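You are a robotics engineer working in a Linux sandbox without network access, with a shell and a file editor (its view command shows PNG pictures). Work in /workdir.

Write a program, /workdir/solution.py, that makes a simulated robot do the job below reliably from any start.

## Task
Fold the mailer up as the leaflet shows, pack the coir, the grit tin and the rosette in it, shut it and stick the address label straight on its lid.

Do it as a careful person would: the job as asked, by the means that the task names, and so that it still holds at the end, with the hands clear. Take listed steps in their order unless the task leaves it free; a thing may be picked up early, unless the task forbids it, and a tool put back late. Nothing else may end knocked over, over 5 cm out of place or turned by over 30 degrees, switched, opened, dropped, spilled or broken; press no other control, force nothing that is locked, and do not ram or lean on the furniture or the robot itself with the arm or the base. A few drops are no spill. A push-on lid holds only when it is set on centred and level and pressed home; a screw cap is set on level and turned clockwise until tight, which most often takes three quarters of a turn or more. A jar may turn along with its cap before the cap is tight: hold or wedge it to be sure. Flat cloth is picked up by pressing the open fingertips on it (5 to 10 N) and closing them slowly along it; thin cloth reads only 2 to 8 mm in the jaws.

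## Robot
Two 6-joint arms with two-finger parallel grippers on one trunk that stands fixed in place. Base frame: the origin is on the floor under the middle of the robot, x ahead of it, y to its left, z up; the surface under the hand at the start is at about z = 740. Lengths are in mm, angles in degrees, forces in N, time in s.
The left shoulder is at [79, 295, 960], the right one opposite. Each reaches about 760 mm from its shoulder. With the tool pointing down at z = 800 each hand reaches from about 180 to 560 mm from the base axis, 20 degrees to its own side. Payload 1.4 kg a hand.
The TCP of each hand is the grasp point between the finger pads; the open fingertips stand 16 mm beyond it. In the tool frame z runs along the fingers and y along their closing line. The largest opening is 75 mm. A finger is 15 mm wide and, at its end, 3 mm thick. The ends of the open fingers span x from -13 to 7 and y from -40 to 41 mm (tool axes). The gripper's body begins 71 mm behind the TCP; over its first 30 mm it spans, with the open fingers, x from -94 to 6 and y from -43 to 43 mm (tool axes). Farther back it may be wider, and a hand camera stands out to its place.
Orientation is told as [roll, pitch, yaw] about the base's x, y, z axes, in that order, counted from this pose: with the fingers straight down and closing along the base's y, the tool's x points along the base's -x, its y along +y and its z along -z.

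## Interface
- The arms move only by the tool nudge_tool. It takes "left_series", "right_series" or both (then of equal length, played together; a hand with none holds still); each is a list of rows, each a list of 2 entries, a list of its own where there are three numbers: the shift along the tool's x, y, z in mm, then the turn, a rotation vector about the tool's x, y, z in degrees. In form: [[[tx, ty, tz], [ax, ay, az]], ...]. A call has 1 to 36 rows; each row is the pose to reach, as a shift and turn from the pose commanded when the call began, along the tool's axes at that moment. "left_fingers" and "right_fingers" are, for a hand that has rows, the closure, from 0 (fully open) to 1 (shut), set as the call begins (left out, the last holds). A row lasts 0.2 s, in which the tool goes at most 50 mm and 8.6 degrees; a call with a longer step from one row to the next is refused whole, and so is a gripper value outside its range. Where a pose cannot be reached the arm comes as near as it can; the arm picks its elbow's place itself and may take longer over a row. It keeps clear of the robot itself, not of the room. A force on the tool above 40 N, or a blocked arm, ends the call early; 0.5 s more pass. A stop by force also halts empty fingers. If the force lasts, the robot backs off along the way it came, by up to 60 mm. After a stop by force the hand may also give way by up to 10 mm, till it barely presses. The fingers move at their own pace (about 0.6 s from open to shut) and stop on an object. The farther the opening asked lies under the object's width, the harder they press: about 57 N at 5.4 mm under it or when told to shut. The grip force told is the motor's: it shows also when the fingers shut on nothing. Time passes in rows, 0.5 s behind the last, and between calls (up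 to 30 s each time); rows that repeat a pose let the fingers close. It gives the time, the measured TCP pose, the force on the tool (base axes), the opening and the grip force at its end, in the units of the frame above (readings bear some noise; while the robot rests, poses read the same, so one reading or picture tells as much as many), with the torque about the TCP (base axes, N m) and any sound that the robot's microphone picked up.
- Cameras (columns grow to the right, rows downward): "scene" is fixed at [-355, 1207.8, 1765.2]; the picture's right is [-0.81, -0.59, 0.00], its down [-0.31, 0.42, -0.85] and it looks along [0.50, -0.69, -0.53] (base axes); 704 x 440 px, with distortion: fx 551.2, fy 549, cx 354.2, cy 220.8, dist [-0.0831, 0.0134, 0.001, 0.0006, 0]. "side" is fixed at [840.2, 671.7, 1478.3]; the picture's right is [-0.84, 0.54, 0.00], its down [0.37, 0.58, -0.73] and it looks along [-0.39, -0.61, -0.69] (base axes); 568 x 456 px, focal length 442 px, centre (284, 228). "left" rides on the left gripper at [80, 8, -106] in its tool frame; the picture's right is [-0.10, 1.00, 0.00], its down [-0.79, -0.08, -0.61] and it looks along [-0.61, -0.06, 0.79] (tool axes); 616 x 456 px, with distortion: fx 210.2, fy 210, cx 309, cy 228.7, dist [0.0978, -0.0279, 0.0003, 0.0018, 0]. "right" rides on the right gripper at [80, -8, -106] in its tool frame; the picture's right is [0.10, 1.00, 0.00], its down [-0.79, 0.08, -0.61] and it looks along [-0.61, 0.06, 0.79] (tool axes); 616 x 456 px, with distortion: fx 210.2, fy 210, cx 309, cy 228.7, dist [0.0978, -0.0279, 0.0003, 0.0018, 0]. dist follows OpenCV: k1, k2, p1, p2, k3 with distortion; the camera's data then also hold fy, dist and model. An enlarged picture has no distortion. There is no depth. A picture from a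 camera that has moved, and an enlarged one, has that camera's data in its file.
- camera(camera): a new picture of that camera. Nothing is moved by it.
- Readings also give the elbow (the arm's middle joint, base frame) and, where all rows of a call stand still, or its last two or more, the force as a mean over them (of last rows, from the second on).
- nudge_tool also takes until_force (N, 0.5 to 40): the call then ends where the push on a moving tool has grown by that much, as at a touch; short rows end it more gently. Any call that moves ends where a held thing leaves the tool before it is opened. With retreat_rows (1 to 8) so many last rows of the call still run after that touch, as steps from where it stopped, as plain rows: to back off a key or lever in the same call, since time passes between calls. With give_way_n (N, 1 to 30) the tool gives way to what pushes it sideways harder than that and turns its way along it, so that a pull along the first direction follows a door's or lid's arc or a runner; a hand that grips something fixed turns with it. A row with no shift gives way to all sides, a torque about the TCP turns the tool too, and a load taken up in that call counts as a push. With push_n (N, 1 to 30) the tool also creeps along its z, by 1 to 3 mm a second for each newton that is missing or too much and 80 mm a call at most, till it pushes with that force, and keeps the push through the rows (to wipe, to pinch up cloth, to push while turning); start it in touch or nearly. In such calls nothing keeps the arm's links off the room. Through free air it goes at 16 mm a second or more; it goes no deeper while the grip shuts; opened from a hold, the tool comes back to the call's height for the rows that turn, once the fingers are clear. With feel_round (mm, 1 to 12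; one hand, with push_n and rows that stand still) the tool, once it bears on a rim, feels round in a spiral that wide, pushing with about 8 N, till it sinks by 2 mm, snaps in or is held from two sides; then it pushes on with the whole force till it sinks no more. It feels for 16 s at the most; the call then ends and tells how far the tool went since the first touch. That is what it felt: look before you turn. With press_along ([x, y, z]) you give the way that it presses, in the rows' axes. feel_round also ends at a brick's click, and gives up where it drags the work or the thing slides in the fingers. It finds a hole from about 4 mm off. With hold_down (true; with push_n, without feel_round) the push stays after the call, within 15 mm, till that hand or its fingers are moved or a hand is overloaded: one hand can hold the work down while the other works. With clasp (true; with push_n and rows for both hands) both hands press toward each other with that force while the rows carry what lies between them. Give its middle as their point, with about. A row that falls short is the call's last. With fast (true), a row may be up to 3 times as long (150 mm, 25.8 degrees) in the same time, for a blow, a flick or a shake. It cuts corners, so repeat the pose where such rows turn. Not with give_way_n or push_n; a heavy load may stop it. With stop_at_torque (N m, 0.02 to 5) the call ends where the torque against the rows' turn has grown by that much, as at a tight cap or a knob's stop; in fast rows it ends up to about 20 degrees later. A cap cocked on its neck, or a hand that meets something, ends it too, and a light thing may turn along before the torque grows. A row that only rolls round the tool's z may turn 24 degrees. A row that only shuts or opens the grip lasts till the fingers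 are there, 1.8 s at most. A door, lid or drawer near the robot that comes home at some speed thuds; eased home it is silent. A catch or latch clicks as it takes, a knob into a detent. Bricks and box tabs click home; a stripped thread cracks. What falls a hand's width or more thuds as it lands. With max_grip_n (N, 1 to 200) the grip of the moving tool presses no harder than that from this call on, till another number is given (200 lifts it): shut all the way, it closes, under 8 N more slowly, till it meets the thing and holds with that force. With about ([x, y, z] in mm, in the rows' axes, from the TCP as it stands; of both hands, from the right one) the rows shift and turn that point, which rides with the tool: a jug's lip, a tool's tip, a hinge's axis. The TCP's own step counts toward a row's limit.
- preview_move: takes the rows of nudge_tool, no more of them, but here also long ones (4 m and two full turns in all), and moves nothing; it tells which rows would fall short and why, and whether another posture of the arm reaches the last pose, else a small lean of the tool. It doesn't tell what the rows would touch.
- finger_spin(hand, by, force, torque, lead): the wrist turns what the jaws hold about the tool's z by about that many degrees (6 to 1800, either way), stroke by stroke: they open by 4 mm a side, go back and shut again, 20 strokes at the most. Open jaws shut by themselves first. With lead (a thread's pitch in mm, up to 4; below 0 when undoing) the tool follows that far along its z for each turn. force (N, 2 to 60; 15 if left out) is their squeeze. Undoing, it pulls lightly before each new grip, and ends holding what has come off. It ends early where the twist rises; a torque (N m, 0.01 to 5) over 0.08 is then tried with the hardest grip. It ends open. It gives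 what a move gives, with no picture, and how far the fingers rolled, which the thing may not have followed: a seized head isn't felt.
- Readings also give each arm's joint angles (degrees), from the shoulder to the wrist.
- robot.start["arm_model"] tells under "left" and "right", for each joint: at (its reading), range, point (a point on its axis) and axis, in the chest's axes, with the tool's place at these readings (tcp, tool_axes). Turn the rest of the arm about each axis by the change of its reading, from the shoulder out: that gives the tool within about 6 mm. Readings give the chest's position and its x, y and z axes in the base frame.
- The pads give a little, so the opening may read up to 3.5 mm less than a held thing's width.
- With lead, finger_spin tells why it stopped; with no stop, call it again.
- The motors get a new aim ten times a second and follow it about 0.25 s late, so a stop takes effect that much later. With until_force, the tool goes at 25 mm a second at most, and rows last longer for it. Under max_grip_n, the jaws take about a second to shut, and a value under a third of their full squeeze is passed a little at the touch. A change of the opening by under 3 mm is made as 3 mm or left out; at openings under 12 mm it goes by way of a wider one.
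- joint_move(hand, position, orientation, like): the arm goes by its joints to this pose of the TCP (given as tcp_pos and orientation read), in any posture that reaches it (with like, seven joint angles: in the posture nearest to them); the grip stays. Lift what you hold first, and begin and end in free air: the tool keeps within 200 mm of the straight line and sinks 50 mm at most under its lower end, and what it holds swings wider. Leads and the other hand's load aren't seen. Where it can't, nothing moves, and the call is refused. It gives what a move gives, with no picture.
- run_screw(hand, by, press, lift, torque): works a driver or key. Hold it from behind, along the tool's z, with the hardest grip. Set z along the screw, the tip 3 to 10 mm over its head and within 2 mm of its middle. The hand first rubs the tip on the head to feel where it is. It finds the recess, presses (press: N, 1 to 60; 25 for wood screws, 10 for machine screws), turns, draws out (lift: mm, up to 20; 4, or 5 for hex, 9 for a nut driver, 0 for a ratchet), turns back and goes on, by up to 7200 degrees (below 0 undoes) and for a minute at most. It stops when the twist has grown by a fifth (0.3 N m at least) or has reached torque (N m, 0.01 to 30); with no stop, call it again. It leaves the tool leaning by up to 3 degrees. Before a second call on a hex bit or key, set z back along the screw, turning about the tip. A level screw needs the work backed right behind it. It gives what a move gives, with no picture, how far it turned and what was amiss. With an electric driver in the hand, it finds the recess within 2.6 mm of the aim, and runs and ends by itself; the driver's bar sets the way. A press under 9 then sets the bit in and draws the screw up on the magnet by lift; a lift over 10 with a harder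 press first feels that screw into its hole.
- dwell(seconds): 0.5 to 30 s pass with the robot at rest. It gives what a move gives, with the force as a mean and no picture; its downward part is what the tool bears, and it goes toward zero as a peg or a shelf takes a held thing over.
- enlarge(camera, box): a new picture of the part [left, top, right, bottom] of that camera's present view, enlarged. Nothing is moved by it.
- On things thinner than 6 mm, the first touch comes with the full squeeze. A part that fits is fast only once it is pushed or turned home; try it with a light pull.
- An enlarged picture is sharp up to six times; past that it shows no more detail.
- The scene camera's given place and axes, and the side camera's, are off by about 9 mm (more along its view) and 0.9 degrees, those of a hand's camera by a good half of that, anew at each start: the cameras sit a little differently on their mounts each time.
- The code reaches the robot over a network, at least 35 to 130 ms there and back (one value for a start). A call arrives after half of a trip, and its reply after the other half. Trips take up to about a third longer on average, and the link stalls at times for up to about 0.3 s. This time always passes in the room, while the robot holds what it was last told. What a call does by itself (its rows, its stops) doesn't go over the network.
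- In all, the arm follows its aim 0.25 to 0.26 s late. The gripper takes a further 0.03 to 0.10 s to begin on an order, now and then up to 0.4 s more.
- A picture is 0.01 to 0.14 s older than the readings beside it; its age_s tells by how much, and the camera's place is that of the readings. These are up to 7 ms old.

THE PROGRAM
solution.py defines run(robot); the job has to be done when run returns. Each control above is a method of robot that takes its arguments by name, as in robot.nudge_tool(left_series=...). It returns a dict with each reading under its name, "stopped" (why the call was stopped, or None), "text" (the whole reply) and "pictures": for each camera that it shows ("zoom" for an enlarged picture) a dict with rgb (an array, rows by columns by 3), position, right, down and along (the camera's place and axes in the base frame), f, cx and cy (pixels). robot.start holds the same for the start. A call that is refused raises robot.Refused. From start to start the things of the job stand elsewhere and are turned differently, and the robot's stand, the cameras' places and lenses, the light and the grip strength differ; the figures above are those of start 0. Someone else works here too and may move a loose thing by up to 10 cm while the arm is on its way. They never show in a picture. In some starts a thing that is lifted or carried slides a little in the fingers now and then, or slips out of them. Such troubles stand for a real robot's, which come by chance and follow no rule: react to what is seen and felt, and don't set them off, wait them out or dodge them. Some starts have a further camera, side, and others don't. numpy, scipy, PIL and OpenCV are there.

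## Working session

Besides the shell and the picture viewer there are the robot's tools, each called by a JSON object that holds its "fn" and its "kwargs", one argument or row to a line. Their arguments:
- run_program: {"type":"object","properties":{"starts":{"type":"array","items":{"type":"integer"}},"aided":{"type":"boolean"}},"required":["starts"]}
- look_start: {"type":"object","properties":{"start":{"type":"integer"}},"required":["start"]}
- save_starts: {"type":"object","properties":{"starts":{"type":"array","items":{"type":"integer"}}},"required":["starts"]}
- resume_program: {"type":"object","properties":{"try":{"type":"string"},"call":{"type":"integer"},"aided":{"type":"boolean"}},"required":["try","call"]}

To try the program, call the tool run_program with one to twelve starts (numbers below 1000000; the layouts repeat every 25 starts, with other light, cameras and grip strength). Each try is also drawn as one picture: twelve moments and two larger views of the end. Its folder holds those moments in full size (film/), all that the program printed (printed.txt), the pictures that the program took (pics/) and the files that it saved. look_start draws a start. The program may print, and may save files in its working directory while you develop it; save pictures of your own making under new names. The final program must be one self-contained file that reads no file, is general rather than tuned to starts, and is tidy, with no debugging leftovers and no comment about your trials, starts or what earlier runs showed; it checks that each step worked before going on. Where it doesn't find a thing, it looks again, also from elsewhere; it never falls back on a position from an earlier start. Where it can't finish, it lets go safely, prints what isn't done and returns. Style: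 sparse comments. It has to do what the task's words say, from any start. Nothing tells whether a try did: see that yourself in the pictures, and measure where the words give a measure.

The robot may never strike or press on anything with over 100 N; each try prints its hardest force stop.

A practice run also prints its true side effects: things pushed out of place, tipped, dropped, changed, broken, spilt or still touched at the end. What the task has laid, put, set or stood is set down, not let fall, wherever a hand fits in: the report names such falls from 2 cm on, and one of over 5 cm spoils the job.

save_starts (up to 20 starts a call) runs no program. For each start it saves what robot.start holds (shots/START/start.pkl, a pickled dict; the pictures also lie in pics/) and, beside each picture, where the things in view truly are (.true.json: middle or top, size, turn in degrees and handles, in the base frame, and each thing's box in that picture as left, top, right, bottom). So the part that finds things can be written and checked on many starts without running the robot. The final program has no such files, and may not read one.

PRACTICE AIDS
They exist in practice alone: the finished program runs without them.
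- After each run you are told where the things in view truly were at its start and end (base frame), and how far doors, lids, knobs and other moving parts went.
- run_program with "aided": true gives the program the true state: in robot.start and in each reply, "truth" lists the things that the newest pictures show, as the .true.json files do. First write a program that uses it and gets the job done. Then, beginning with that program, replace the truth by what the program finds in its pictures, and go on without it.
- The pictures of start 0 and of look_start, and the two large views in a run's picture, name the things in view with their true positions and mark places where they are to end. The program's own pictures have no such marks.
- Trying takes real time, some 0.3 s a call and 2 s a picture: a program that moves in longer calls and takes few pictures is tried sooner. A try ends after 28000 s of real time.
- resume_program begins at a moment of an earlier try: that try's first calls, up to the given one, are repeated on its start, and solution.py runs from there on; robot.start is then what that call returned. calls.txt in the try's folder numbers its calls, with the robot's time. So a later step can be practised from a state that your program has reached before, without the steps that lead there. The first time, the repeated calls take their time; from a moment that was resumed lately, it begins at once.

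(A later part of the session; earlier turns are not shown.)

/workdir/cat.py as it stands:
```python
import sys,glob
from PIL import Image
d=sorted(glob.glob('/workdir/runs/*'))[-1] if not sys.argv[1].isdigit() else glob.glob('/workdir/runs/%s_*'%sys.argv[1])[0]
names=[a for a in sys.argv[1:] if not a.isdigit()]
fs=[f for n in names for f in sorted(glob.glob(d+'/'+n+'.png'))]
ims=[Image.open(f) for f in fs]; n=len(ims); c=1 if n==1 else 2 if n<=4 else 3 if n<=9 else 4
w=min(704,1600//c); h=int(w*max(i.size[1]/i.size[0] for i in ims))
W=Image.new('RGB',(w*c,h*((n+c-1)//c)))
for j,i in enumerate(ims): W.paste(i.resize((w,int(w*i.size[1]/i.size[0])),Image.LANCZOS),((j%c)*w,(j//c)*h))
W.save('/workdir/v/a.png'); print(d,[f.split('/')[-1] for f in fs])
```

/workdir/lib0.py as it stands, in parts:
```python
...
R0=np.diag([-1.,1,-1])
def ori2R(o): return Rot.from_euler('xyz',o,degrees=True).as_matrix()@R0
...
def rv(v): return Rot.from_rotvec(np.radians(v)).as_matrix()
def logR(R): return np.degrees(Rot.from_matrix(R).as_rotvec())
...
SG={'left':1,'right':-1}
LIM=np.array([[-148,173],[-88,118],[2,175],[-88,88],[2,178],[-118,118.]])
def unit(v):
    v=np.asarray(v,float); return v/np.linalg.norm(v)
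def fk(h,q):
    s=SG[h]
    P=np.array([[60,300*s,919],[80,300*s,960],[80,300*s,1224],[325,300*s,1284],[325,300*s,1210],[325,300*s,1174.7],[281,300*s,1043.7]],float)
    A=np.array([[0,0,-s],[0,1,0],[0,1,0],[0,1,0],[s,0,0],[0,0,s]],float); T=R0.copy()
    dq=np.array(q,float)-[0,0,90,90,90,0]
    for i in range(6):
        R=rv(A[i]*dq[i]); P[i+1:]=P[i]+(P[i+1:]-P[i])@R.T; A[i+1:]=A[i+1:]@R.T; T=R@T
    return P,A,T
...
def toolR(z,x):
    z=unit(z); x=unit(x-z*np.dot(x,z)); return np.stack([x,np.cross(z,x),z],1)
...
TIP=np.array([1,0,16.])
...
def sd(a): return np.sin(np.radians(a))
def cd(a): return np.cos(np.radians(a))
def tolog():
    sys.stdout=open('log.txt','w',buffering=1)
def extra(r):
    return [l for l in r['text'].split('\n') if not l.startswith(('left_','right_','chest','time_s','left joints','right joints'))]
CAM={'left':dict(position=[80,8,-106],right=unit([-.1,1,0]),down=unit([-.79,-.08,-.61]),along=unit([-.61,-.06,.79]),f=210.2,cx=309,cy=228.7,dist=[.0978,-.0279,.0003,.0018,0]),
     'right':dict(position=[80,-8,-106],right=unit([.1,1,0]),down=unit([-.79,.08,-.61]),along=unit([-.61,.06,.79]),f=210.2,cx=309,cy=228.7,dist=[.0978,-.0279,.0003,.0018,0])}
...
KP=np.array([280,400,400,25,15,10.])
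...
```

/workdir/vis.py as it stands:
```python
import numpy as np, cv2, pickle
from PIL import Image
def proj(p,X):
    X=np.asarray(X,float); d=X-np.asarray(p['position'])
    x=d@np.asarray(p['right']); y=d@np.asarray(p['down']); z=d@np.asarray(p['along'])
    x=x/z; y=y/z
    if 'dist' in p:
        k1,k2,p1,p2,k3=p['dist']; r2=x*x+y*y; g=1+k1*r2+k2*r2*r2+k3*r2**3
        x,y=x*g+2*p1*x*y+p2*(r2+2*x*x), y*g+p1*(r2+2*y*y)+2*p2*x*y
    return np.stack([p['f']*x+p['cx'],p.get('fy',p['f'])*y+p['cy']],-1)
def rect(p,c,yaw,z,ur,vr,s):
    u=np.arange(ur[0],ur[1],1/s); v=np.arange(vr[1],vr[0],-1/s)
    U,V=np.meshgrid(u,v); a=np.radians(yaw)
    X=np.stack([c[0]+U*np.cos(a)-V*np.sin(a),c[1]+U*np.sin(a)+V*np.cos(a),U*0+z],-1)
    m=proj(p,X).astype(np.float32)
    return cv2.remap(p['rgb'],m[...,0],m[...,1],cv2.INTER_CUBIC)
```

View /workdir/v/a.png

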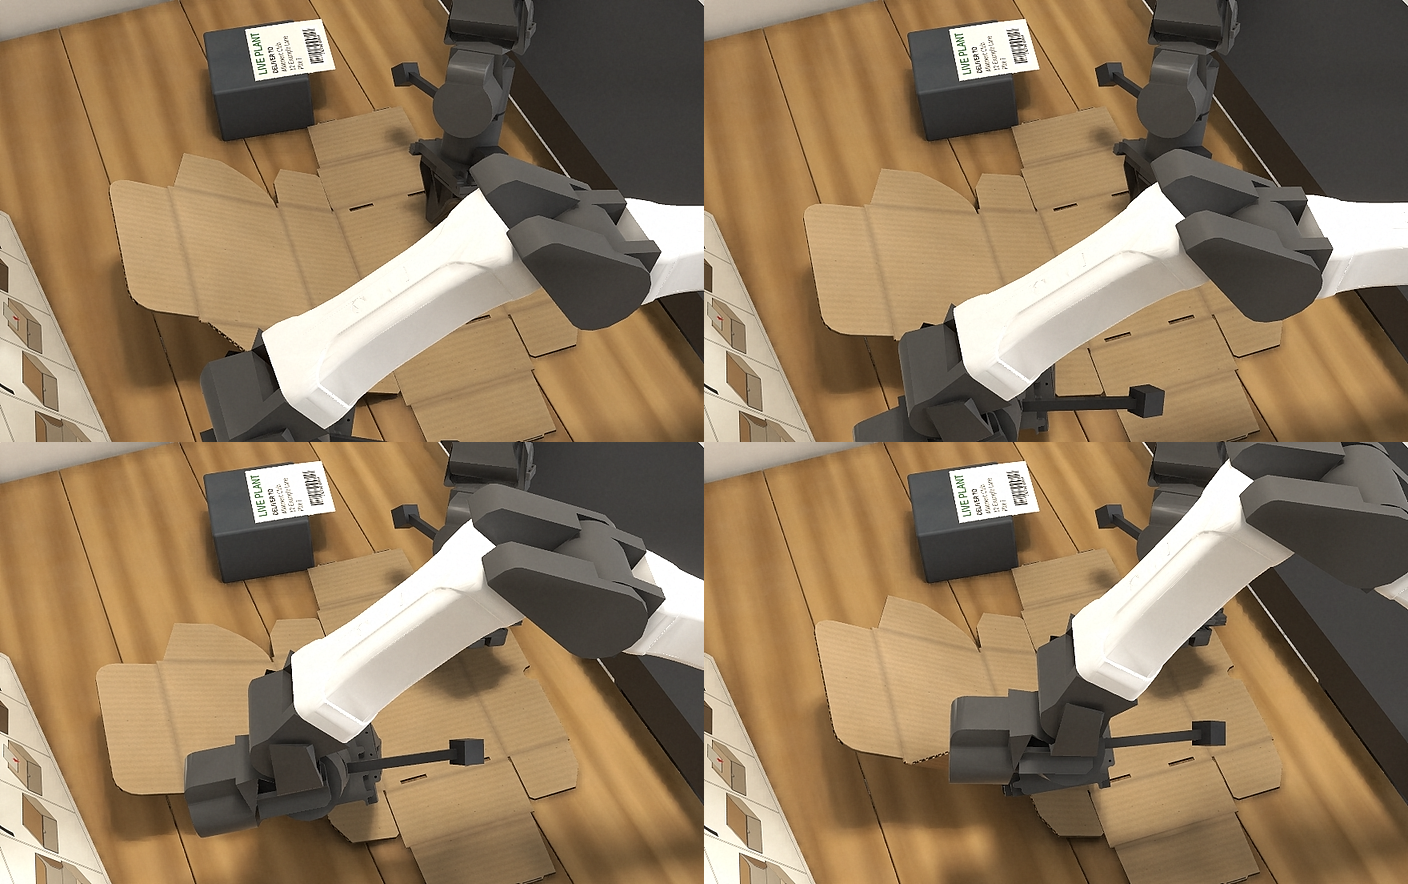

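```bash
cd /workdir; cat > core.py <<'EOF'
import sys, os
import numpy as np, cv2
from PIL import Image
from scipy.spatial.transform import Rotation as Rot
np.set_printoptions(precision=1,suppress=True,linewidth=170)
from lib0 import R0,ori2R,R2ori,rv,logR,unit,sd,cd,SG,LIM,fk,ik,toolR,KP,tolog,extra,proj,CAM
L,R='left','right'
OTHER={L:R,R:L}
UP=np.array([0,0,1.]); TIP=np.array([1,0,16.]); EDGE=np.array([7,0,16.])
def vec(*v): return np.array(v,float)
def lean(ta=0,tb=0):
    "direction from the fingertip to the wrist for a lean away from the robot (ta) and outward (tb)"
    return unit([np.tan(np.radians(ta)),np.tan(np.radians(tb)),1])
def slant(el,az):
    "the same from an elevation and an azimuth counted from outward toward the lid"
    return vec(cd(el)*sd(az),cd(el)*cd(az),sd(el))
class Frame:
    def __init__(s,x,y,yaw,z=740.):
        s.o=vec(x,y,z); s.yaw=yaw; s.R=rv([0,0,yaw])
    def axes(s,h): return s.R*[1,SG[h],1]
    def __call__(s,h,tip,up=UP,cam=(-1,0,0),at=TIP,pad=None):
        A=s.axes(h); T=toolR(-A@up,A@vec(*cam)); p=s.o+A@vec(*tip)-T@at
        if pad is not None:
            d=A@vec(*pad); p=p-T[:,1]*np.sign(T[:,1]@d)*np.linalg.norm(d)
        return p,T
    def local(s,h,X): return s.axes(h).T@(X-s.o)
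class Bot:
    def __init__(s,robot):
        s.r=robot; s.last=robot.start; s.cmd={}; s.th={}; s.pressed={}; s.note(robot.start)
        for h in SG: s.sync(h)
    def note(s,r):
        if 'left_tcp_pos' in r: s.last=r
        for t in r.get('truth',[]): s.th[t['name']]=t
        s.fresh={t['name'] for t in r.get('truth',[])}
        return r
    def pose(s,h): return np.array(s.last[h+'_tcp_pos']),ori2R(s.last[h+'_orientation'])
    def tip(s,h,at=TIP): p,T=s.pose(h); return p+T@at
    def F(s,h): return np.array(s.last.get(h+'_mean force',s.last[h+'_wrist_force']))
    def width(s,h): return s.last[h+'_grip_width']
    def sync(s,*hs):
        for h in hs: s.cmd[h]=s.pose(h)
    def send(s,rows,jaws={},**kw):
        N=len(next(iter(rows.values())))
        for i in range(0,N,36):
            a=dict(kw)
            for h in rows:
                p0,T0=s.cmd[h]
                a[h+'_series']=[[(T0.T@(p-p0)).round(3).tolist(),logR(T0.T@T).round(3).tolist()] for p,T in rows[h][i:i+36]]
                if h in jaws: a[h+'_fingers']=1-jaws[h]/75
                if 'along' in kw: a['press_along']=(T0.T@unit(a.pop('along'))).round(4).tolist()
            r=s.note(s.r.nudge_tool(**a))
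            for h in rows:
                s.cmd[h]=rows[h][i:i+36][-1]
                if h+' hand out of reach' in r['text']: print('  SHORT',extra(r)[0][:200]); s.sync(h)
            if r['stopped']:
                print('  STOP',r['stopped'][:120]); s.sync(*rows); break
        return r
    def go(s,ways,jaws={},step=25,turn=6,rest=0,**kw):
        ways={h:[s.cmd[h]]+(w if isinstance(w,list) else [w]) for h,w in ways.items()}
        rows={h:[] for h in ways}
        for k in range(1,max(len(w) for w in ways.values())):
            seg={h:(w[min(k-1,len(w)-1)],w[min(k,len(w)-1)]) for h,w in ways.items()}
            n=max(int(np.ceil(max(np.linalg.norm(b[0]-a[0])/step,np.linalg.norm(logR(a[1].T@b[1]))/turn,1e-3))) for a,b in seg.values())
            for h,(a,b) in seg.items():
                d=logR(a[1].T@b[1])
                rows[h]+=[(a[0]+(b[0]-a[0])*i/n,a[1]@rv(d*i/n)) for i in range(1,n+1)]
        return s.send({h:w+w[-1:]*rest for h,w in rows.items()},jaws,**kw)
    def shift(s,ways,jaws={},**kw):
        return s.send({h:[(s.cmd[h][0]+d,s.cmd[h][1]) for d in ds] for h,ds in ways.items()},jaws,**kw)
    def settle(s,goals,tries=2,tol=1.2):
        for i in range(tries):
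            e={h:g[0]-s.pose(h)[0] for h,g in goals.items()}
            if max(np.linalg.norm(v) for v in e.values())<tol: break
            s.shift({h:[v*.8]*2 for h,v in e.items()})
        for h,g in goals.items(): s.cmd[h]=(np.array(g[0]),s.cmd[h][1])
    def give(s,h,F,at=TIP):
        "command shift that makes a fingertip push with the force F"
        P,A,T=fk(h,np.array(s.last[h+'_joint angles'])[[0,1,3,4,5,6]])
        J=np.cross(A,(P[6]+T@at-P[:6])/1000).T
        return 1000*J@((J.T@vec(*F))/KP)
    def feel(s,h,force=4,rows=7): return s.shift({h:[0*UP]*rows},push_n=force,along=-UP)
    def hold(s,h,force=20):
        s.feel(h); g=s.pressed[h]=s.give(h,-UP*(force-4)); n=int(np.linalg.norm(g)/8)+1
        s.shift({h:[g*min(1,i/n) for i in range(1,n+2)]})
    def unhold(s,h,up=50):
        g=s.pressed.pop(h,0*UP); s.shift({h:[-g/2,-g,-g]+[-g+UP*up*i/3 for i in (1,2,3,3)]}); s.sync(h)
    # development aids
    def pic(s,cam,name=None):
        p=s.note(s.r.camera(camera=cam))['pictures'][cam]
        if name: Image.fromarray(p['rgb']).save(name+'.png')
        return p
    def zoom(s,cam,X,w,name):
        if not hasattr(s,'cams'): s.cams=dict(s.r.start.get('pictures',{}))
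        if cam not in s.cams: s.cams[cam]=s.pic(cam)
        c=proj(s.cams[cam],X); H,W=s.cams[cam]['rgb'].shape[:2]
        h=w*H/W; x=np.clip(c[0],w,W-w); y=np.clip(c[1],h,H-h)
        p=s.note(s.r.enlarge(camera=cam,box=[int(x-w),int(y-h),int(x+w),int(y+h)]))['pictures']['zoom']
        Image.fromarray(p['rgb']).save(name+'.png'); return p
    def truth(s):
        m=s.th['mailer']; return Frame(m['centre'][0],m['centre'][1],m['yaw']+90)
    def st(s,M,tag,h,*names,at=EDGE):
        m=s.th['mailer']; d=M.R.T@(np.array(m['centre'])-M.o)
        A=' '.join('%s=%s'%(''.join(w[0] for w in n.split()),'%.0f'%s.th['mailer '+n]['now'] if 'mailer '+n in s.fresh else '?') for n in names)
        print(tag,h[0],M.local(h,s.tip(h,at)).round(),'F',s.F(h).round(),'w%.0f'%s.width(h),'oF%.0f'%s.F(OTHER[h])[2],A,'M %.0f %.0f %.0f r%.0f t%.0f'%(*d,m['yaw']+90-M.yaw,m['tilt']))
    def all(s):
        m=s.th['mailer']
        print('  ALL',' | '.join(f"{n[7:]} {t['now']:.0f}" for n,t in s.th.items() if 'now' in t and abs(t['now'])>2 and n in s.fresh),'| M',m['centre'],m['yaw']+90,m['tilt'])
EOF
cat > steps.py <<'EOF'
from core import *
def drag(B,M,T,pts=(10,135,0)):
    at=lambda F,h,z: (F(h,vec(*pts)+UP*z)[0]+(F.R@R0-R0)@TIP,R0)
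    B.go({h:[at(M,h,70),at(M,h,14)] for h in SG},{h:0 for h in SG},rest=1)
    B.shift({h:[0*UP]*7 for h in SG},push_n=5)
    goal={h:B.pose(h)[0]+at(T,h,0)[0]-at(M,h,0)[0] for h in SG}
    for i in range(4):
        d={h:(goal[h]-B.pose(h)[0])*[1,1,0] for h in SG}; far=max(np.linalg.norm(v) for v in d.values())
        if far<4: break
        n=int(far/12)+1
        B.shift({h:[d[h]*min(1,i/n) for i in range(1,n+2)] for h in SG},push_n=5); B.st(T,'drag',L,at=TIP); B.st(T,'drag',R,at=TIP)
    B.shift({h:[UP*z for z in (15,40,70,70)] for h in SG}); B.sync(L,R); B.st(T,'up',L,at=TIP)
def hinge(a,b,th,r,rw=0,e=0):
    "a point of the lid assembly and its axes, with the back wall at th degrees"
    rh=vec(cd(th),0,sd(th)); n=vec(-sd(th),0,cd(th)); w=vec(0,cd(e),0)+n*sd(e)
    return vec(a,b,1.5)+r*rh+rw*w,rh,n,w
def lift_wing(B,M):
    s=lambda t: B.st(M,t,L,'left lid wing','lid','back wall')
    W=lambda b,z: M(L,(205,b,z),lean(-15,12),at=EDGE,pad=(0,15,0)); H=lambda z: M(R,(200,60,z),lean(-15,10))
    B.go({L:[W(166,100),W(166,12)],R:[H(100),H(16)]},{L:30,R:0},rest=1)
    B.hold(R,24); B.feel(L,5); s('down')
    B.shift({L:[M.R@(0,-min(40,7*i),0) for i in range(1,8)]},push_n=5,along=-UP); s('pre')
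    B.cmd[L]=W(126,-3+B.give(L,-7*UP)[2])
    B.go({L:[W(*w) for w in [(126,6),(123,18),(117,30),(112,39)]]},step=6); s('up')
    B.go({L:[W(150,44),W(178,48)]},step=12,rest=1); s('off'); B.sync(L)
def pinch_wing(B,M,e=38,rw=38):
    s=lambda t: B.st(M,t,L,'left lid wing','lid','back wall')
    def G(th,e,db=0,dz=0,r=128,inc=0):
        p,rh,n,w=hinge(64,93,th,r,rw,e); return M(L,p+(0,db,dz),w*cd(inc)+rh*sd(inc),-rh,EDGE)
    B.go({L:[G(0,e,34,30),G(0,e,32,3)]},{L:52},rest=1); B.settle({L:G(0,e,32)}); s('set')
    B.go({L:G(0,e)},step=8,rest=1); s('in')
    B.go({L:G(0,e)},{L:0},rest=4); s('shut')
    B.unhold(R,60); s('free')
    H=lambda z: M(R,(-30,70,z),lean(-5,15),(0,1,0))
    B.go({R:[H(80),H(14)]},rest=1); B.hold(R,18); s('held')
    for w in [[(10,e,0,6,132),(20,e-2,0,8,134),(35,e-5,0,6,136)],[(50,30,0,3,136,3),(70,26,0,0,134,6),(88,24,0,0,132,10)],[(64,24,0,0,128,6)]]:
        B.go({L:[G(*v) for v in w]},step=10); s(w[-1][0])
    B.unhold(R,70); s('free')
    return G
def push_pose(M,h,th,el,az,r=58,b=78,off=2):
    p,rh,n,w=hinge(64,b,th,r); return M(h,p-off*n,slant(el,az),(-1,0,0),EDGE)
def push_back(B,M,G):
    s=lambda t: B.st(M,t,R,'right lid wing','right back ear','lid','back wall')
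    P=lambda *a,**k: push_pose(M,R,*a,**k)
    B.go({R:[M(R,(40,215,120),slant(50,10),at=EDGE),M(R,(115,205,95),slant(40,12),at=EDGE),P(50,38,15,r=65,b=185,off=22)]}); s('pre')
    B.go({R:[P(50,38,15,r=58,b=120,off=16),P(50,38,15,b=85,off=8)]},step=12); s('in')
    B.zoom('scene',M.o+(80,0,60),130,'s1')
    p,T=B.cmd[L]; B.go({L:[(p,T),(p-T[:,2]*60,T)]},{L:50},step=15); s('let go')
    H=lambda z: M(L,(0,185,z),lean(0,15))
    B.go({L:[H(110),H(14)]},{L:0},rest=1); B.hold(L,24); s('held')
    for w in [[(60,38,18),(75,40,18),(90,44,15)],[(105,46,12),(120,48,10)],[(135,50,5),(150,50,0)],[(160,50,0)],[(170,50,0)],[(180,50,0)]]:
        B.go({R:[P(*v) for v in w]},step=8,rest=1); s(w[-1][0])
    B.zoom('scene',M.o+(80,0,60),130,'s2')
    B.go({R:[P(150,50,0),P(120,48,10),P(95,44,15),P(72,40,18),P(68,40,18,b=130,off=15),P(68,40,15,b=200,r=75,off=20)]},step=15); s('back')
    B.zoom('scene',M.o+(80,0,60),130,'s3')
EOF
cat > solution.py <<'EOF'
import sys; sys.path.insert(0,'/workdir')
from steps import *
def run(robot):
    tolog(); B=Bot(robot)
    drag(B,B.truth(),Frame(320,0,0)); M=B.truth(); B.all()
    lift_wing(B,M); G=pinch_wing(B,M); push_back(B,M,G); B.all()
EOF
```

```text
(no output)
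```

{"fn": "run_program", "kwargs": {
  "starts": [15],
  "aided": true
}}

```text
start 15: the program ran to its end; ended at 92 s after 42 calls; force stops 1, the hardest at 40 N; side effects: parcel left inner is still touched; picture: runs/037_start15/film.png
truly, at the start (base frame, mm): mailer middle [368.0, 19.0, 741.0], turned -91.0 degrees; coir middle [482.0, 425.0, 760.0], turned -83.0 degrees; mailer inside top [372.0, 19.0, 743.0], turned -91.0 degrees; grit tin middle [398.0, 415.0, 760.0], turned -83.0 degrees; rosette middle [315.0, 407.0, 766.0], turned -83.0 degrees; address label middle [375.0, -320.0, 815.0], turned -100.0 degrees; mailer right front ear middle [269.0, -109.0, 741.0], turned to -0.0 degrees (shut 90.0, open 0.0); mailer front wall middle [269.0, 20.0, 741.0], turned to 0.0 degrees (shut 90.0, open 0.0); mailer right outer wall middle [366.0, -119.0, 741.0], turned to 0.0 degrees (shut 90.0, open 0.0); mailer right wall top middle [365.0, -157.0, 741.0], turned to 0.0 degrees (shut 90.0, open 0.0); mailer right inner wall middle [365.0, -194.0, 741.0], turned to 0.0 degrees (shut 90.0, open 0.0); mailer left front ear middle [272.0, 149.0, 741.0], turned to -0.0 degrees (shut 90.0, open 0.0); mailer right back ear middle [463.0, -111.0, 741.0], turned to 0.0 degrees (shut 90.0, open 0.0); mailer back wall middle [466.0, 18.0, 741.0], turned to -0.0 degrees (shut 90.0, open 0.0); mailer left outer wall middle [369.0, 157.0, 741.0], turned to 0.0 degrees (shut 90.0, open 0.0); goods board middle [398.0, 415.0, 744.0], turned -83.0 degrees
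truly, at the end (base frame, mm): mailer middle [296.0, -10.0, 742.0], turned -80.0 degrees; coir middle [482.0, 425.0, 760.0], turned -83.0 degrees; mailer inside top [300.0, -10.0, 743.0], turned -80.0 degrees; grit tin middle [398.0, 415.0, 760.0], turned -83.0 degrees; rosette middle [315.0, 407.0, 766.0], turned -83.0 degrees; address label middle [375.0, -320.0, 815.0], turned -100.0 degrees; mailer left inner wall middle [261.0, 200.0, 741.0], turned to 1.3 degrees (shut 90.0, open 0.0); mailer left wall top middle [267.0, 163.0, 741.0], turned to -1.1 degrees (shut 90.0, open 0.0); mailer left back ear middle [368.0, 132.0, 755.0], turned to 0.0 degrees (shut 90.0, open 0.0); mailer left outer wall middle [273.0, 126.0, 742.0], turned to -0.0 degrees (shut 90.0, open 0.0); mailer right back ear middle [411.0, -122.0, 755.0], turned to -1.0 degrees (shut 90.0, open 0.0); mailer right lid wing middle [498.0, -96.0, 794.0], turned to -1.6 degrees (shut 90.0, open 0.0); label feeder middle [412.0, -326.0, 777.0], turned -100.0 degrees; mailer right inner wall middle [332.0, -221.0, 743.0], turned to 0.6 degrees (shut 90.0, open 0.0); mailer right wall top middle [326.0, -184.0, 742.0], turned to 0.8 degrees (shut 90.0, open 0.0); mailer left lid wing middle [456.0, 135.0, 802.0], turned to 17.8 degrees (shut 90.0, open 0.0)
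truly, parts that move: mailer right front ear turns from 90 (shut) to 0 (open) degrees: -0 at the start, -0 to 4.3 on the way, 1.1 at the end; mailer front wall turns from 90 (shut) to 0 (open) degrees: 0 at the start, 0 to 1.8 on the way, 1.8 at the end; mailer right outer wall turns from 90 (shut) to 0 (open) degrees: 0 at the start, 0 to 4.6 on the way, 0 at the end; mailer right wall top turns from 90 (shut) to 0 (open) degrees: 0 at the start, 0 to 1.4 on the way, 0.8 at the end; mailer right inner wall turns from 90 (shut) to 0 (open) degrees: 0 at the start, 0 to 0.8 on the way, 0.6 at the end; mailer left front ear turns from 90 (shut) to 0 (open) degrees: -0 at the start, -0 to 0.1 on the way, 0.1 at the end; mailer right back ear turns from 90 (shut) to 0 (open) degrees: 0 at the start, -1.7 to 3 on the way, -1 at the end; mailer back wall turns from 90 (shut) to 0 (open) degrees: -0 at the start, -0.1 to 79.6 on the way, 24.3 at the end
```

```bash
cd /workdir; ./lg; python3 cat.py 's[0-9]*'
```

```text
drag l [ 28. 139.   2.] F [6. 1. 7.] w0 oF9  M 27 10 1 r-1 t0
drag r [ 31. 125.   3.] F [7. 2. 9.] w0 oF7  M 27 10 1 r-1 t0
drag l [  8. 132.   2.] F [ 6. -0.  6.] w0 oF7  M 8 4 1 r-1 t0
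drag r [  7. 135.   3.] F [6. 2. 7.] w0 oF6  M 8 4 1 r-1 t0
drag l [  7. 133.   2.] F [2. 1. 7.] w0 oF6  M 8 3 1 r-1 t0
drag r [  8. 136.   2.] F [-2. -1.  6.] w0 oF7  M 8 3 1 r-1 t0
up l [ -2. 136.  68.] F [-0.  0. -3.] w0 oF-3  M 7 3 1 r-1 t0
  ALL  | M [327.0, 3.0, 741.0] -1.0 0
down l [199. 152.   0.] F [-1.  0.  3.] w30 oF26 llw=0 l=0 bw=-0 M 0 0 2 r0 t0
pre l [198. 132.  -1.] F [-9. 11.  6.] w30 oF26 llw=-0 l=0 bw=-0 M 0 0 2 r0 t0
up l [198. 119.  40.] F [ 1.  6. -1.] w30 oF26 llw=42 l=0 bw=-0 M 0 0 2 r0 t0
off l [198. 165.  51.] F [10. -3. -2.] w30 oF26 llw=16 l=0 bw=-0 M 0 0 2 r0 t0
set l [193. 155.  26.] F [-0. -0.  3.] w52 oF26 llw=16 l=0 bw=-0 M 0 0 2 r0 t0
in l [191. 127.  22.] F [11.  6.  1.] w52 oF26 llw=16 l=0 bw=-0 M 0 0 2 r0 t0
shut l [191. 123.  27.] F [5. 3. 0.] w2 oF26 llw=36 l=0 bw=-0 M 0 0 2 r0 t0
free l [190. 122.  26.] F [10.  3. -0.] w2 oF-3 llw=36 l=0 bw=-0 M -1 -1 2 r-1 t0
held l [190. 121.  26.] F [ 7.  1. -0.] w2 oF11 llw=36 l=0 bw=-0 M -2 -2 1 r-1 t0
35 l [157. 129.  90.] F [ 6.  0. -6.] w2 oF16 llw=29 l=10 bw=22 M -7 1 10 r2 t5
88 l [ 52. 132. 127.] F [ 4.  2. -6.] w2 oF15 llw=23 l=? bw=80 M -11 2 6 r3 t2
64 l [106. 131. 116.] F [-6. -1. -1.] w2 oF11 llw=24 l=6 bw=60 M -3 -1 3 r0 t1
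free l [105. 129. 118.] F [-3. -1.  1.] w2 oF-5 llw=23 l=6 bw=58 M -3 -5 5 r1 t3
pre r [119. 192.  51.] F [ 3. -9. 22.] w0 oF-0 rlw=0 rbe=-1 l=6 bw=? M -3 -6 6 r1 t3
  STOP stopped in row 4 (right hand): the force on the tool passed its limit at 40 N (the readings are from after the stop); th
in r [119. 188.  51.] F [10. -5.  5.] w0 oF-1 rlw=0 rbe=-1 l=6 bw=? M -3 -6 6 r1 t3
let go r [119. 188.  51.] F [ 9. -6.  6.] w0 oF-4 rlw=0 rbe=-1 l=0 bw=? M -36 -14 2 r9 t0
held r [119. 188.  51.] F [ 6. -5.  5.] w0 oF22 rlw=0 rbe=-1 l=? bw=? M -36 -14 2 r9 t0
90 r [62. 77. 57.] F [ 7. -0. -3.] w0 oF22 rlw=-2 rbe=-1 l=-0 bw=24 M -31 -14 2 r11 t0
120 r [32. 77. 52.] F [ 7.  0. -3.] w0 oF22 rlw=-2 rbe=-1 l=? bw=24 M -31 -14 2 r11 t0
150 r [ 9. 78. 31.] F [ 6.  0. -4.] w0 oF21 rlw=? rbe=-1 l=? bw=24 M -31 -14 2 r11 t0
160 r [ 7. 77. 24.] F [-0. -1.  4.] w0 oF21 rlw=? rbe=-1 l=? bw=24 M -31 -14 2 r11 t0
170 r [ 3. 77. 14.] F [ 0. -1.  4.] w0 oF20 rlw=? rbe=-1 l=? bw=24 M -31 -14 2 r11 t0
180 r [ 1. 76.  7.] F [ 0. -4. 10.] w0 oF21 rlw=? rbe=-1 l=? bw=24 M -31 -14 2 r11 t0
back r [112. 196.  62.] F [-9.  2.  1.] w0 oF21 rlw=-2 rbe=-1 l=? bw=? M -31 -14 2 r11 t0
  ALL left lid wing 18 | M [296.0, -10.0, 742.0] 10.0 0
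42 91.7 s enlarge
/workdir/runs/037_start15 ['s1.png', 's2.png', 's3.png']
```

```bash
cd /workdir; python3 - <<'EOF'
import re
s=open('steps.py').read()
s=s.replace("H=lambda z: M(R,(-30,70,z),lean(-5,15),(0,1,0))","H=lambda z: M(R,(15,45,z),lean(-12,10),(0,1,0))")
s=s.replace("B.hold(R,18)","B.hold(R,22)")
s=s.replace("[[(10,e,0,6,132),(20,e-2,0,8,134),(35,e-5,0,6,136)],[(50,30,0,3,136,3),(70,26,0,0,134,6),(88,24,0,0,132,10)],[(64,24,0,0,128,6)]]","[[(10,e,0,4,130),(20,e-2,0,4,130),(35,e-5,0,2,130)],[(50,30,0,0,130,3),(70,26,0,0,129,6),(88,24,0,0,128,10)],[(66,24,0,0,125,6)]]")
s=s.replace("""    B.go({R:[M(R,(40,215,120),slant(50,10),at=EDGE),M(R,(115,205,95),slant(40,12),at=EDGE),P(50,38,15,r=65,b=185,off=22)]}); s('pre')
    B.go({R:[P(50,38,15,r=58,b=120,off=16),P(50,38,15,b=85,off=8)]},step=12); s('in')
""","""    B.go({R:[M(R,(30,150,130),slant(60,0),at=EDGE),M(R,(70,195,135),slant(50,5),at=EDGE),M(R,(165,190,115),slant(42,0),at=EDGE)]}); s('pre')
    B.go({R:[M(R,(150,140,80),slant(40,5),at=EDGE),M(R,(125,105,55),slant(38,12),at=EDGE),P(52,38,15,b=80,off=8)]},step=12); s('in')
""")
s=s.replace("P(68,40,18,b=130,off=15),P(68,40,15,b=200,r=75,off=20)]","P(68,40,18,b=120,r=90,off=15),P(68,45,10,b=190,r=140,off=25)]")
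open('steps.py','w').write(s)
EOF
cat > solution.py <<'EOF'
import sys; sys.path.insert(0,'/workdir')
from steps import *
def run(robot):
    tolog(); B=Bot(robot)
    drag(B,B.truth(),Frame(315,10,0)); M=B.truth(); B.all()
    lift_wing(B,M); G=pinch_wing(B,M); push_back(B,M,G); B.all()
EOF
```

```text
(no output)
```

{"fn": "run_program", "kwargs": {
  "starts": [15],
  "aided": true
}}

```text
start 15: the program ran to its end; ended at 93 s after 43 calls; force stops 0; side effects: parcel left inner is still touched; picture: runs/038_start15/film.png
truly, at the start (base frame, mm): mailer middle [368.0, 19.0, 741.0], turned -91.0 degrees; coir middle [482.0, 425.0, 760.0], turned -83.0 degrees; mailer inside top [372.0, 19.0, 743.0], turned -91.0 degrees; grit tin middle [398.0, 415.0, 760.0], turned -83.0 degrees; rosette middle [315.0, 407.0, 766.0], turned -83.0 degrees; address label middle [375.0, -320.0, 815.0], turned -100.0 degrees; mailer right front ear middle [269.0, -109.0, 741.0], turned to -0.0 degrees (shut 90.0, open 0.0); mailer front wall middle [269.0, 20.0, 741.0], turned to 0.0 degrees (shut 90.0, open 0.0); mailer right outer wall middle [366.0, -119.0, 741.0], turned to 0.0 degrees (shut 90.0, open 0.0); mailer right wall top middle [365.0, -157.0, 741.0], turned to 0.0 degrees (shut 90.0, open 0.0); mailer right inner wall middle [365.0, -194.0, 741.0], turned to 0.0 degrees (shut 90.0, open 0.0); mailer left front ear middle [272.0, 149.0, 741.0], turned to -0.0 degrees (shut 90.0, open 0.0); mailer right back ear middle [463.0, -111.0, 741.0], turned to 0.0 degrees (shut 90.0, open 0.0); mailer back wall middle [466.0, 18.0, 741.0], turned to -0.0 degrees (shut 90.0, open 0.0); mailer left outer wall middle [369.0, 157.0, 741.0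], turned to 0.0 degrees (shut 90.0, open 0.0); goods board middle [398.0, 415.0, 744.0], turned -83.0 degrees
truly, at the end (base frame, mm): mailer middle [272.0, 6.0, 742.0], turned -97.0 degrees; coir middle [482.0, 425.0, 760.0], turned -83.0 degrees; mailer inside top [276.0, 5.0, 743.0], turned -97.0 degrees; grit tin middle [398.0, 415.0, 760.0], turned -83.0 degrees; rosette middle [315.0, 407.0, 766.0], turned -83.0 degrees; address label middle [375.0, -320.0, 815.0], turned -100.0 degrees; mailer left inner wall middle [296.0, 218.0, 741.0], turned to 0.8 degrees (shut 90.0, open 0.0); mailer left wall top middle [292.0, 181.0, 741.0], turned to -0.7 degrees (shut 90.0, open 0.0); mailer left outer wall middle [288.0, 143.0, 742.0], turned to 0.0 degrees (shut 90.0, open 0.0); mailer right lid wing middle [422.0, -130.0, 828.0], turned to 1.4 degrees (shut 90.0, open 0.0); mailer left back ear middle [376.0, 124.0, 763.0], turned to 0.2 degrees (shut 90.0, open 0.0); mailer left front ear middle [190.0, 145.0, 743.0], turned to 1.0 degrees (shut 90.0, open 0.0); mailer left lid wing middle [444.0, 104.0, 833.0], turned to 17.0 degrees (shut 90.0, open 0.0); label feeder middle [412.0, -327.0, 777.0], turned -100.0 degrees; mailer right back ear middle [346.0, -132.0, 763.0], turned to 0.1 degrees (shut 90.0, open 0.0); mailer tuck flap middle [505.0, -21.0, 887.0], turned to 0.1 degrees (shut 90.0, open 0.0)
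truly, parts that move: mailer right front ear turns from 90 (shut) to 0 (open) degrees: -0 at the start, -0 to 0.7 on the way, 0.7 at the end; mailer front wall turns from 90 (shut) to 0 (open) degrees: 0 at the start, 0 to 1 on the way, 1 at the end; mailer right outer wall turns from 90 (shut) to 0 (open) degrees: 0 at the start, -0.1 to 0.8 on the way, 0 at the end; mailer right wall top turns from 90 (shut) to 0 (open) degrees: 0 at the start, 0 to 0.4 on the way, 0.3 at the end; mailer right inner wall turns from 90 (shut) to 0 (open) degrees: 0 at the start, 0 to 0 on the way, -0 at the end; mailer left front ear turns from 90 (shut) to 0 (open) degrees: -0 at the start, -0 to 1 on the way, 1 at the end; mailer right back ear turns from 90 (shut) to 0 (open) degrees: 0 at the start, 0 to 0.1 on the way, 0.1 at the end; mailer back wall turns from 90 (shut) to 0 (open) degrees: -0 at the start, -0.1 to 87.7 on the way, 86 at the end
```

```bash
cd /workdir; ./lg | tail -n +8; python3 cat.py 's[0-9]*'
```

```text
drag r [  7. 137.   2.] F [-4. -1.  7.] w0 oF6  M 5 0 1 r-1 t0
up l [ -3. 139.  68.] F [-1.  1. -4.] w0 oF-3  M 5 0 2 r-1 t0
  ALL  | M [320.0, 10.0, 742.0] -1.0 0
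down l [201. 154.   2.] F [-1. -0.  3.] w30 oF26 llw=0 l=0 bw=-0 M 0 0 2 r0 t0
pre l [200. 133.  -1.] F [-9.  9.  7.] w30 oF26 llw=-0 l=0 bw=-0 M 0 0 2 r0 t0
up l [200. 120.  39.] F [-0.  6. -0.] w30 oF26 llw=40 l=0 bw=-0 M 0 0 2 r0 t0
off l [201. 165.  51.] F [ 9. -1. -2.] w30 oF27 llw=15 l=0 bw=-0 M 0 0 2 r0 t0
set l [192. 155.  25.] F [-8. -1.  2.] w52 oF27 llw=15 l=0 bw=-0 M 0 0 2 r0 t0
in l [191. 127.  22.] F [8. 4. 0.] w52 oF26 llw=15 l=0 bw=-0 M 0 0 2 r0 t0
shut l [194. 123.  26.] F [2. 3. 1.] w2 oF26 llw=37 l=0 bw=-0 M 0 0 2 r0 t0
free l [193. 121.  27.] F [1. 1. 1.] w2 oF-3 llw=37 l=0 bw=-0 M -1 -0 2 r-1 t0
held l [193. 121.  27.] F [ 0. -0.  0.] w2 oF22 llw=36 l=0 bw=0 M -2 -0 1 r-1 t0
35 l [160. 126.  87.] F [ 6. -3. -6.] w2 oF21 llw=34 l=2 bw=32 M -3 -0 2 r0 t0
88 l [ 53. 131. 122.] F [ 6. -2. -7.] w2 oF23 llw=25 l=-0 bw=88 M -3 -0 3 r0 t1
66 l [103. 131. 115.] F [-6.  0.  0.] w2 oF21 llw=25 l=8 bw=61 M -3 -0 1 r0 t0
free l [101. 129. 118.] F [-3.  0.  0.] w2 oF-4 llw=23 l=6 bw=62 M -2 -5 3 r1 t1
pre r [167. 192. 114.] F [-7.  2.  0.] w0 oF0 rlw=0 rbe=0 l=6 bw=? M -2 -6 3 r1 t1
in r [105.  82.  44.] F [-0. -0.  2.] w0 oF1 rlw=0 rbe=0 l=6 bw=62 M -2 -6 3 r1 t1
let go r [107.  80.  43.] F [-6. -1.  3.] w0 oF-4 rlw=2 rbe=0 l=2 bw=46 M -39 -7 2 r-3 t0
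held r [107.  80.  43.] F [-6. -1.  2.] w0 oF19 rlw=2 rbe=0 l=2 bw=46 M -39 -7 2 r-3 t0
90 r [64. 78. 61.] F [ 8. -1. -3.] w0 oF19 rlw=2 rbe=0 l=3 bw=63 M -39 -7 2 r-3 t0
120 r [36. 78. 56.] F [ 7.  0. -3.] w0 oF18 rlw=2 rbe=0 l=4 bw=75 M -40 -7 2 r-3 t0
150 r [14. 79. 35.] F [ 6. -1. -3.] w0 oF19 rlw=2 rbe=0 l=3 bw=84 M -46 -5 2 r-5 t0
160 r [13. 77. 28.] F [ 1. -2.  4.] w0 oF17 rlw=2 rbe=0 l=3 bw=85 M -46 -5 2 r-5 t0
170 r [10. 77. 19.] F [ 1. -2.  4.] w0 oF17 rlw=2 rbe=0 l=3 bw=86 M -47 -5 2 r-5 t0
180 r [ 8. 76.  9.] F [ 2. -2.  4.] w0 oF18 rlw=2 rbe=0 l=2 bw=86 M -47 -5 2 r-5 t0
back r [141. 187. 122.] F [ 9. -0. -2.] w0 oF17 rlw=1 rbe=0 l=? bw=? M -48 -5 2 r-6 t0
  ALL left lid wing 17 | M [272.0, 6.0, 742.0] -7.0 0
43 93.2 s enlarge
/workdir/runs/038_start15 ['s1.png', 's2.png', 's3.png']
```

```bash
cd /workdir; python3 - <<'EOF'
s=open('steps.py').read()
i=s.index("    for w in [[(10,e,0,4,130)"); j=s.index("def push_pose")
s=s[:i]+"""    for w in [[(10,e,0,4,130),(20,e-2,0,4,130),(35,e-5,0,2,130),(50,30,0,0,130,3),(70,26,0,0,129,6),(88,24,0,0,128,10)],[(66,24,0,0,125,6),(42,24,0,0,126,0)]]:
        B.go({L:[G(*v) for v in w]},step=10); s(w[-1][0])
    p,T=B.cmd[L]; B.go({L:(p,T)},{L:45},rest=3); B.go({L:(p-T[:,2]*45,T)},step=15); s('off')
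"""+s[j:s.index("def push_back")]+"""def push_back(B,M):
    s=lambda t: B.st(M,t,L,'left lid wing','left back ear','lid','back wall')
    P=lambda *a,**k: push_pose(M,L,*a,**k); Q=lambda a,b,z,el=36,az=0: M(L,(a,b,z),slant(el,az),at=EDGE)
    B.go({L:[Q(165,195,90,40,-5),Q(170,185,45,36,-5)]},{L:0}); s('pre')
    B.go({L:[Q(170,140,32,35,-5),Q(168,100,28,35,-3)]},step=12); s('in')
    for w in [Q(140,90,38,35,4),Q(112,84,45,36,10),P(62,38,15),P(75,40,18),P(90,44,15)]:
        B.go({L:w},step=10); s('up')
    B.zoom('scene',M.o+(80,0,60),130,'s1')
    for w in [[(105,46,12)],[(120,48,10)]]:
        B.go({L:[P(*v) for v in w]},step=8,rest=1); s(w[-1][0])
    B.zoom('scene',M.o+(80,0,60),130,'s2')
"""
s=s.replace("H=lambda z: M(R,(15,45,z),lean(-12,10),(0,1,0))","H=lambda z: M(R,(10,175,z),lean(0,15),(-1,0,0))")
s=s.replace("B.hold(R,22)","B.hold(R,26)")
open('steps.py','w').write(s)
EOF
cat > solution.py <<'EOF'
import sys; sys.path.insert(0,'/workdir')
from steps import *
def run(robot):
    tolog(); B=Bot(robot)
    drag(B,B.truth(),Frame(315,20,0)); M=B.truth(); B.all()
    lift_wing(B,M); pinch_wing(B,M); push_back(B,M); B.all()
EOF
```

```text
(no output)
```

{"fn": "run_program", "kwargs": {
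  "starts": [15],
  "aided": true
}}

```text
start 15: the program ran to its end; ended at 73 s after 37 calls; force stops 0; side effects: parcel right inner is still touched; parcel left inner is still touched; parcel lid is still touched; parcel left dust is still touched; picture: runs/039_start15/film.png
truly, at the start (base frame, mm): mailer middle [368.0, 19.0, 741.0], turned -91.0 degrees; coir middle [482.0, 425.0, 760.0], turned -83.0 degrees; mailer inside top [372.0, 19.0, 743.0], turned -91.0 degrees; grit tin middle [398.0, 415.0, 760.0], turned -83.0 degrees; rosette middle [315.0, 407.0, 766.0], turned -83.0 degrees; address label middle [375.0, -320.0, 815.0], turned -100.0 degrees; mailer right front ear middle [269.0, -109.0, 741.0], turned to -0.0 degrees (shut 90.0, open 0.0); mailer front wall middle [269.0, 20.0, 741.0], turned to 0.0 degrees (shut 90.0, open 0.0); mailer right outer wall middle [366.0, -119.0, 741.0], turned to 0.0 degrees (shut 90.0, open 0.0); mailer right wall top middle [365.0, -157.0, 741.0], turned to 0.0 degrees (shut 90.0, open 0.0); mailer right inner wall middle [365.0, -194.0, 741.0], turned to 0.0 degrees (shut 90.0, open 0.0); mailer left front ear middle [272.0, 149.0, 741.0], turned to -0.0 degrees (shut 90.0, open 0.0); mailer right back ear middle [463.0, -111.0, 741.0], turned to 0.0 degrees (shut 90.0, open 0.0); mailer back wall middle [466.0, 18.0, 741.0], turned to -0.0 degrees (shut 90.0, open 0.0); mailer left outer wall middle [369.0, 157.0, 741.0], turned to 0.0 degrees (shut 90.0, open 0.0); goods board middle [398.0, 415.0, 744.0], turned -83.0 degrees
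truly, at the end (base frame, mm): mailer middle [263.0, -4.0, 750.0], turned -79.0 degrees; coir middle [482.0, 425.0, 760.0], turned -83.0 degrees; mailer inside top [267.0, -3.0, 752.0], turned -79.0 degrees; grit tin middle [398.0, 415.0, 760.0], turned -83.0 degrees; rosette middle [315.0, 407.0, 766.0], turned -83.0 degrees; address label middle [375.0, -320.0, 815.0], turned -100.0 degrees; mailer right wall top middle [298.0, -176.0, 741.0], turned to -0.7 degrees (shut 90.0, open 0.0); mailer left lid wing middle [409.0, 123.0, 820.0], turned to 68.1 degrees (shut 90.0, open 0.0); mailer right inner wall middle [305.0, -213.0, 741.0], turned to 0.7 degrees (shut 90.0, open 0.0); mailer right outer wall middle [290.0, -139.0, 742.0], turned to 4.8 degrees (shut 90.0, open 0.0); mailer left back ear middle [334.0, 141.0, 762.0], turned to 0.0 degrees (shut 90.0, open 0.0); mailer lid middle [442.0, 28.0, 792.0], turned to 36.2 degrees (shut 90.0, open 0.0); mailer right back ear middle [384.0, -111.0, 743.0], turned to 4.4 degrees (shut 90.0, open 0.0); mailer back wall middle [360.0, 15.0, 752.0], turned to 2.4 degrees (shut 90.0, open 0.0); mailer right front ear middle [193.0, -149.0, 742.0], turned to 4.5 degrees (shut 90.0, open 0.0); mailer tuck flap middle [515.0, 38.0, 850.0], turned to 0.1 degrees (shut 90.0, open 0.0)
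truly, parts that move: mailer right front ear turns from 90 (shut) to 0 (open) degrees: -0 at the start, -0 to 8.1 on the way, 4.5 at the end; mailer front wall turns from 90 (shut) to 0 (open) degrees: 0 at the start, 0 to 0 on the way, 0 at the end; mailer right outer wall turns from 90 (shut) to 0 (open) degrees: 0 at the start, -0.9 to 8.7 on the way, 4.8 at the end; mailer right wall top turns from 90 (shut) to 0 (open) degrees: 0 at the start, -0.8 to 2.8 on the way, -0.7 at the end; mailer right inner wall turns from 90 (shut) to 0 (open) degrees: 0 at the start, 0 to 3.4 on the way, 0.7 at the end; mailer left front ear turns from 90 (shut) to 0 (open) degrees: -0 at the start, -0 to -0 on the way, 0 at the end; mailer right back ear turns from 90 (shut) to 0 (open) degrees: 0 at the start, 0 to 8 on the way, 4.4 at the end; mailer back wall turns from 90 (shut) to 0 (open) degrees: -0 at the start, -0.1 to 15.1 on the way, 2.4 at the end
```

```bash
cd /workdir; ./lg | tail -n +8; python3 cat.py 's[0-9]*'
```

```text
  ALL  | M [320.0, 19.0, 742.0] -1.0 0
down l [200. 151.   2.] F [-0.  0.  3.] w30 oF27 llw=0 l=0 bw=-0 M 0 0 2 r0 t0
pre l [199. 133.  -1.] F [-9. 10.  8.] w30 oF27 llw=-0 l=0 bw=-0 M 0 0 2 r0 t0
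up l [200. 119.  40.] F [-0.  6. -0.] w30 oF27 llw=41 l=0 bw=-0 M 0 0 2 r0 t0
off l [200. 164.  51.] F [10. -2. -2.] w30 oF28 llw=16 l=0 bw=-0 M 0 0 2 r0 t0
set l [192. 155.  26.] F [-0.  0.  2.] w52 oF27 llw=16 l=0 bw=-0 M 0 0 2 r0 t0
in l [190. 126.  22.] F [9. 6. 0.] w52 oF27 llw=16 l=0 bw=-0 M 0 0 2 r0 t0
shut l [191. 123.  26.] F [-6.  1.  1.] w2 oF27 llw=37 l=0 bw=-0 M 0 0 2 r0 t0
free l [190. 121.  26.] F [7. 1. 0.] w2 oF-3 llw=37 l=0 bw=-0 M -1 -0 2 r0 t0
held l [190. 121.  26.] F [ 5.  1. -0.] w2 oF13 llw=36 l=0 bw=0 M -2 -0 2 r-1 t0
88 l [ 53. 129. 126.] F [ 4. -1. -5.] w2 oF10 llw=11 l=61 bw=? M -48 -10 26 r13 t10
42 l [146. 129.  92.] F [-6.  0.  1.] w2 oF11 llw=19 l=30 bw=15 M -14 -0 19 r2 t5
off l [139. 170. 105.] F [-0. -2. -4.] w46 oF11 llw=18 l=? bw=? M -14 1 2 r2 t0
pre l [167. 187.  43.] F [-9. -2.  2.] w0 oF10 llw=18 lbe=0 l=25 bw=? M -14 1 2 r2 t0
in l [167. 102.  26.] F [-5.  0.  1.] w0 oF11 llw=29 lbe=0 l=25 bw=7 M -14 1 8 r2 t3
up l [146.  92.  33.] F [ 4.  2. -2.] w0 oF12 llw=46 lbe=0 l=28 bw=9 M -14 1 4 r2 t1
up l [128.  90.  37.] F [11.  8. -0.] w0 oF13 llw=47 lbe=0 l=29 bw=5 M -26 -6 9 r5 t4
up l [110.  89.  38.] F [12. 11.  0.] w0 oF16 llw=54 lbe=0 l=27 bw=2 M -39 -16 13 r8 t6
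up l [98. 91. 42.] F [11. 12. -2.] w0 oF17 llw=58 lbe=0 l=24 bw=2 M -48 -20 16 r10 t8
up l [85. 91. 47.] F [10. 12.  1.] w0 oF17 llw=61 lbe=0 l=26 bw=3 M -56 -25 17 r12 t9
105 l [82. 92. 42.] F [13. 13.  1.] w0 oF16 llw=64 lbe=0 l=31 bw=3 M -56 -24 14 r12 t7
120 l [79. 94. 36.] F [15. 13.  2.] w0 oF17 llw=68 lbe=0 l=36 bw=2 M -57 -24 10 r12 t5
  ALL right front ear 4 | right outer wall 5 | right back ear 4 | back wall 2 | left lid wing 68 | lid 36 | M [263.0, -4.0, 750.0] 11.0 5
37 73.3 s enlarge
/workdir/runs/039_start15 ['s1.png', 's2.png']
```

```bash
cd /workdir; python3 - <<'EOF'
s=open('core.py').read()
i=s.index("    def feel("); j=s.index("    def unhold")
s=s[:i]+'''    def feel(s,h,force=4):
        rows=int(np.clip((s.tip(h)[2]-740)/3+3,4,14))
        return s.shift({h:[0*UP]*rows},push_n=force,along=-UP)
    def hold(s,h,force=22):
        s.feel(h); s.pressed[h]=0*UP; more=force-4
        for i in range(3):
            g=s.give(h,-UP*more); n=int(np.linalg.norm(g)/8)+1; s.pressed[h]=s.pressed[h]+g
            s.shift({h:[g*min(1,i/n) for i in range(1,n+2)]})
            more=force+2-s.F(h)[2]
            if more<5: break
'''+s[j:]
open('core.py','w').write(s)
s=open('steps.py').read()
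s=s.replace("H=lambda z: M(R,(10,175,z),lean(0,15),(-1,0,0))","H=lambda z: M(R,(-20,45,z),lean(-20,10),(0,1,0))")
s=s.replace("B.hold(R,26)","B.hold(R,24)")
s+="""    B.go({L:P(134,50,5)},step=8,rest=1); s(134)
    B.zoom('scene',M.o+(80,0,60),130,'s3')
    B.unhold(R,12); s('free')
    H=lambda a,b,z,ta: M(R,(a,b,z),lean(ta,10),(0,1,0))
    B.go({R:[H(-55,80,18,-20),H(-55,200,30,-12),H(-40,240,100,0)]}); s('away')
    for w in (150,160,170,180):
        B.go({L:P(w,50,0)},step=8,rest=1); s(w)
    B.zoom('scene',M.o+(80,0,60),130,'s4')
    B.go({L:[P(150,50,0),P(120,48,10),P(95,44,15),P(72,40,18),P(68,40,18,b=120,r=90,off=15),P(68,45,10,b=190,r=140,off=25)]},step=15); s('back')
"""
open('steps.py','w').write(s)
EOF
```

```text
(no output)
```

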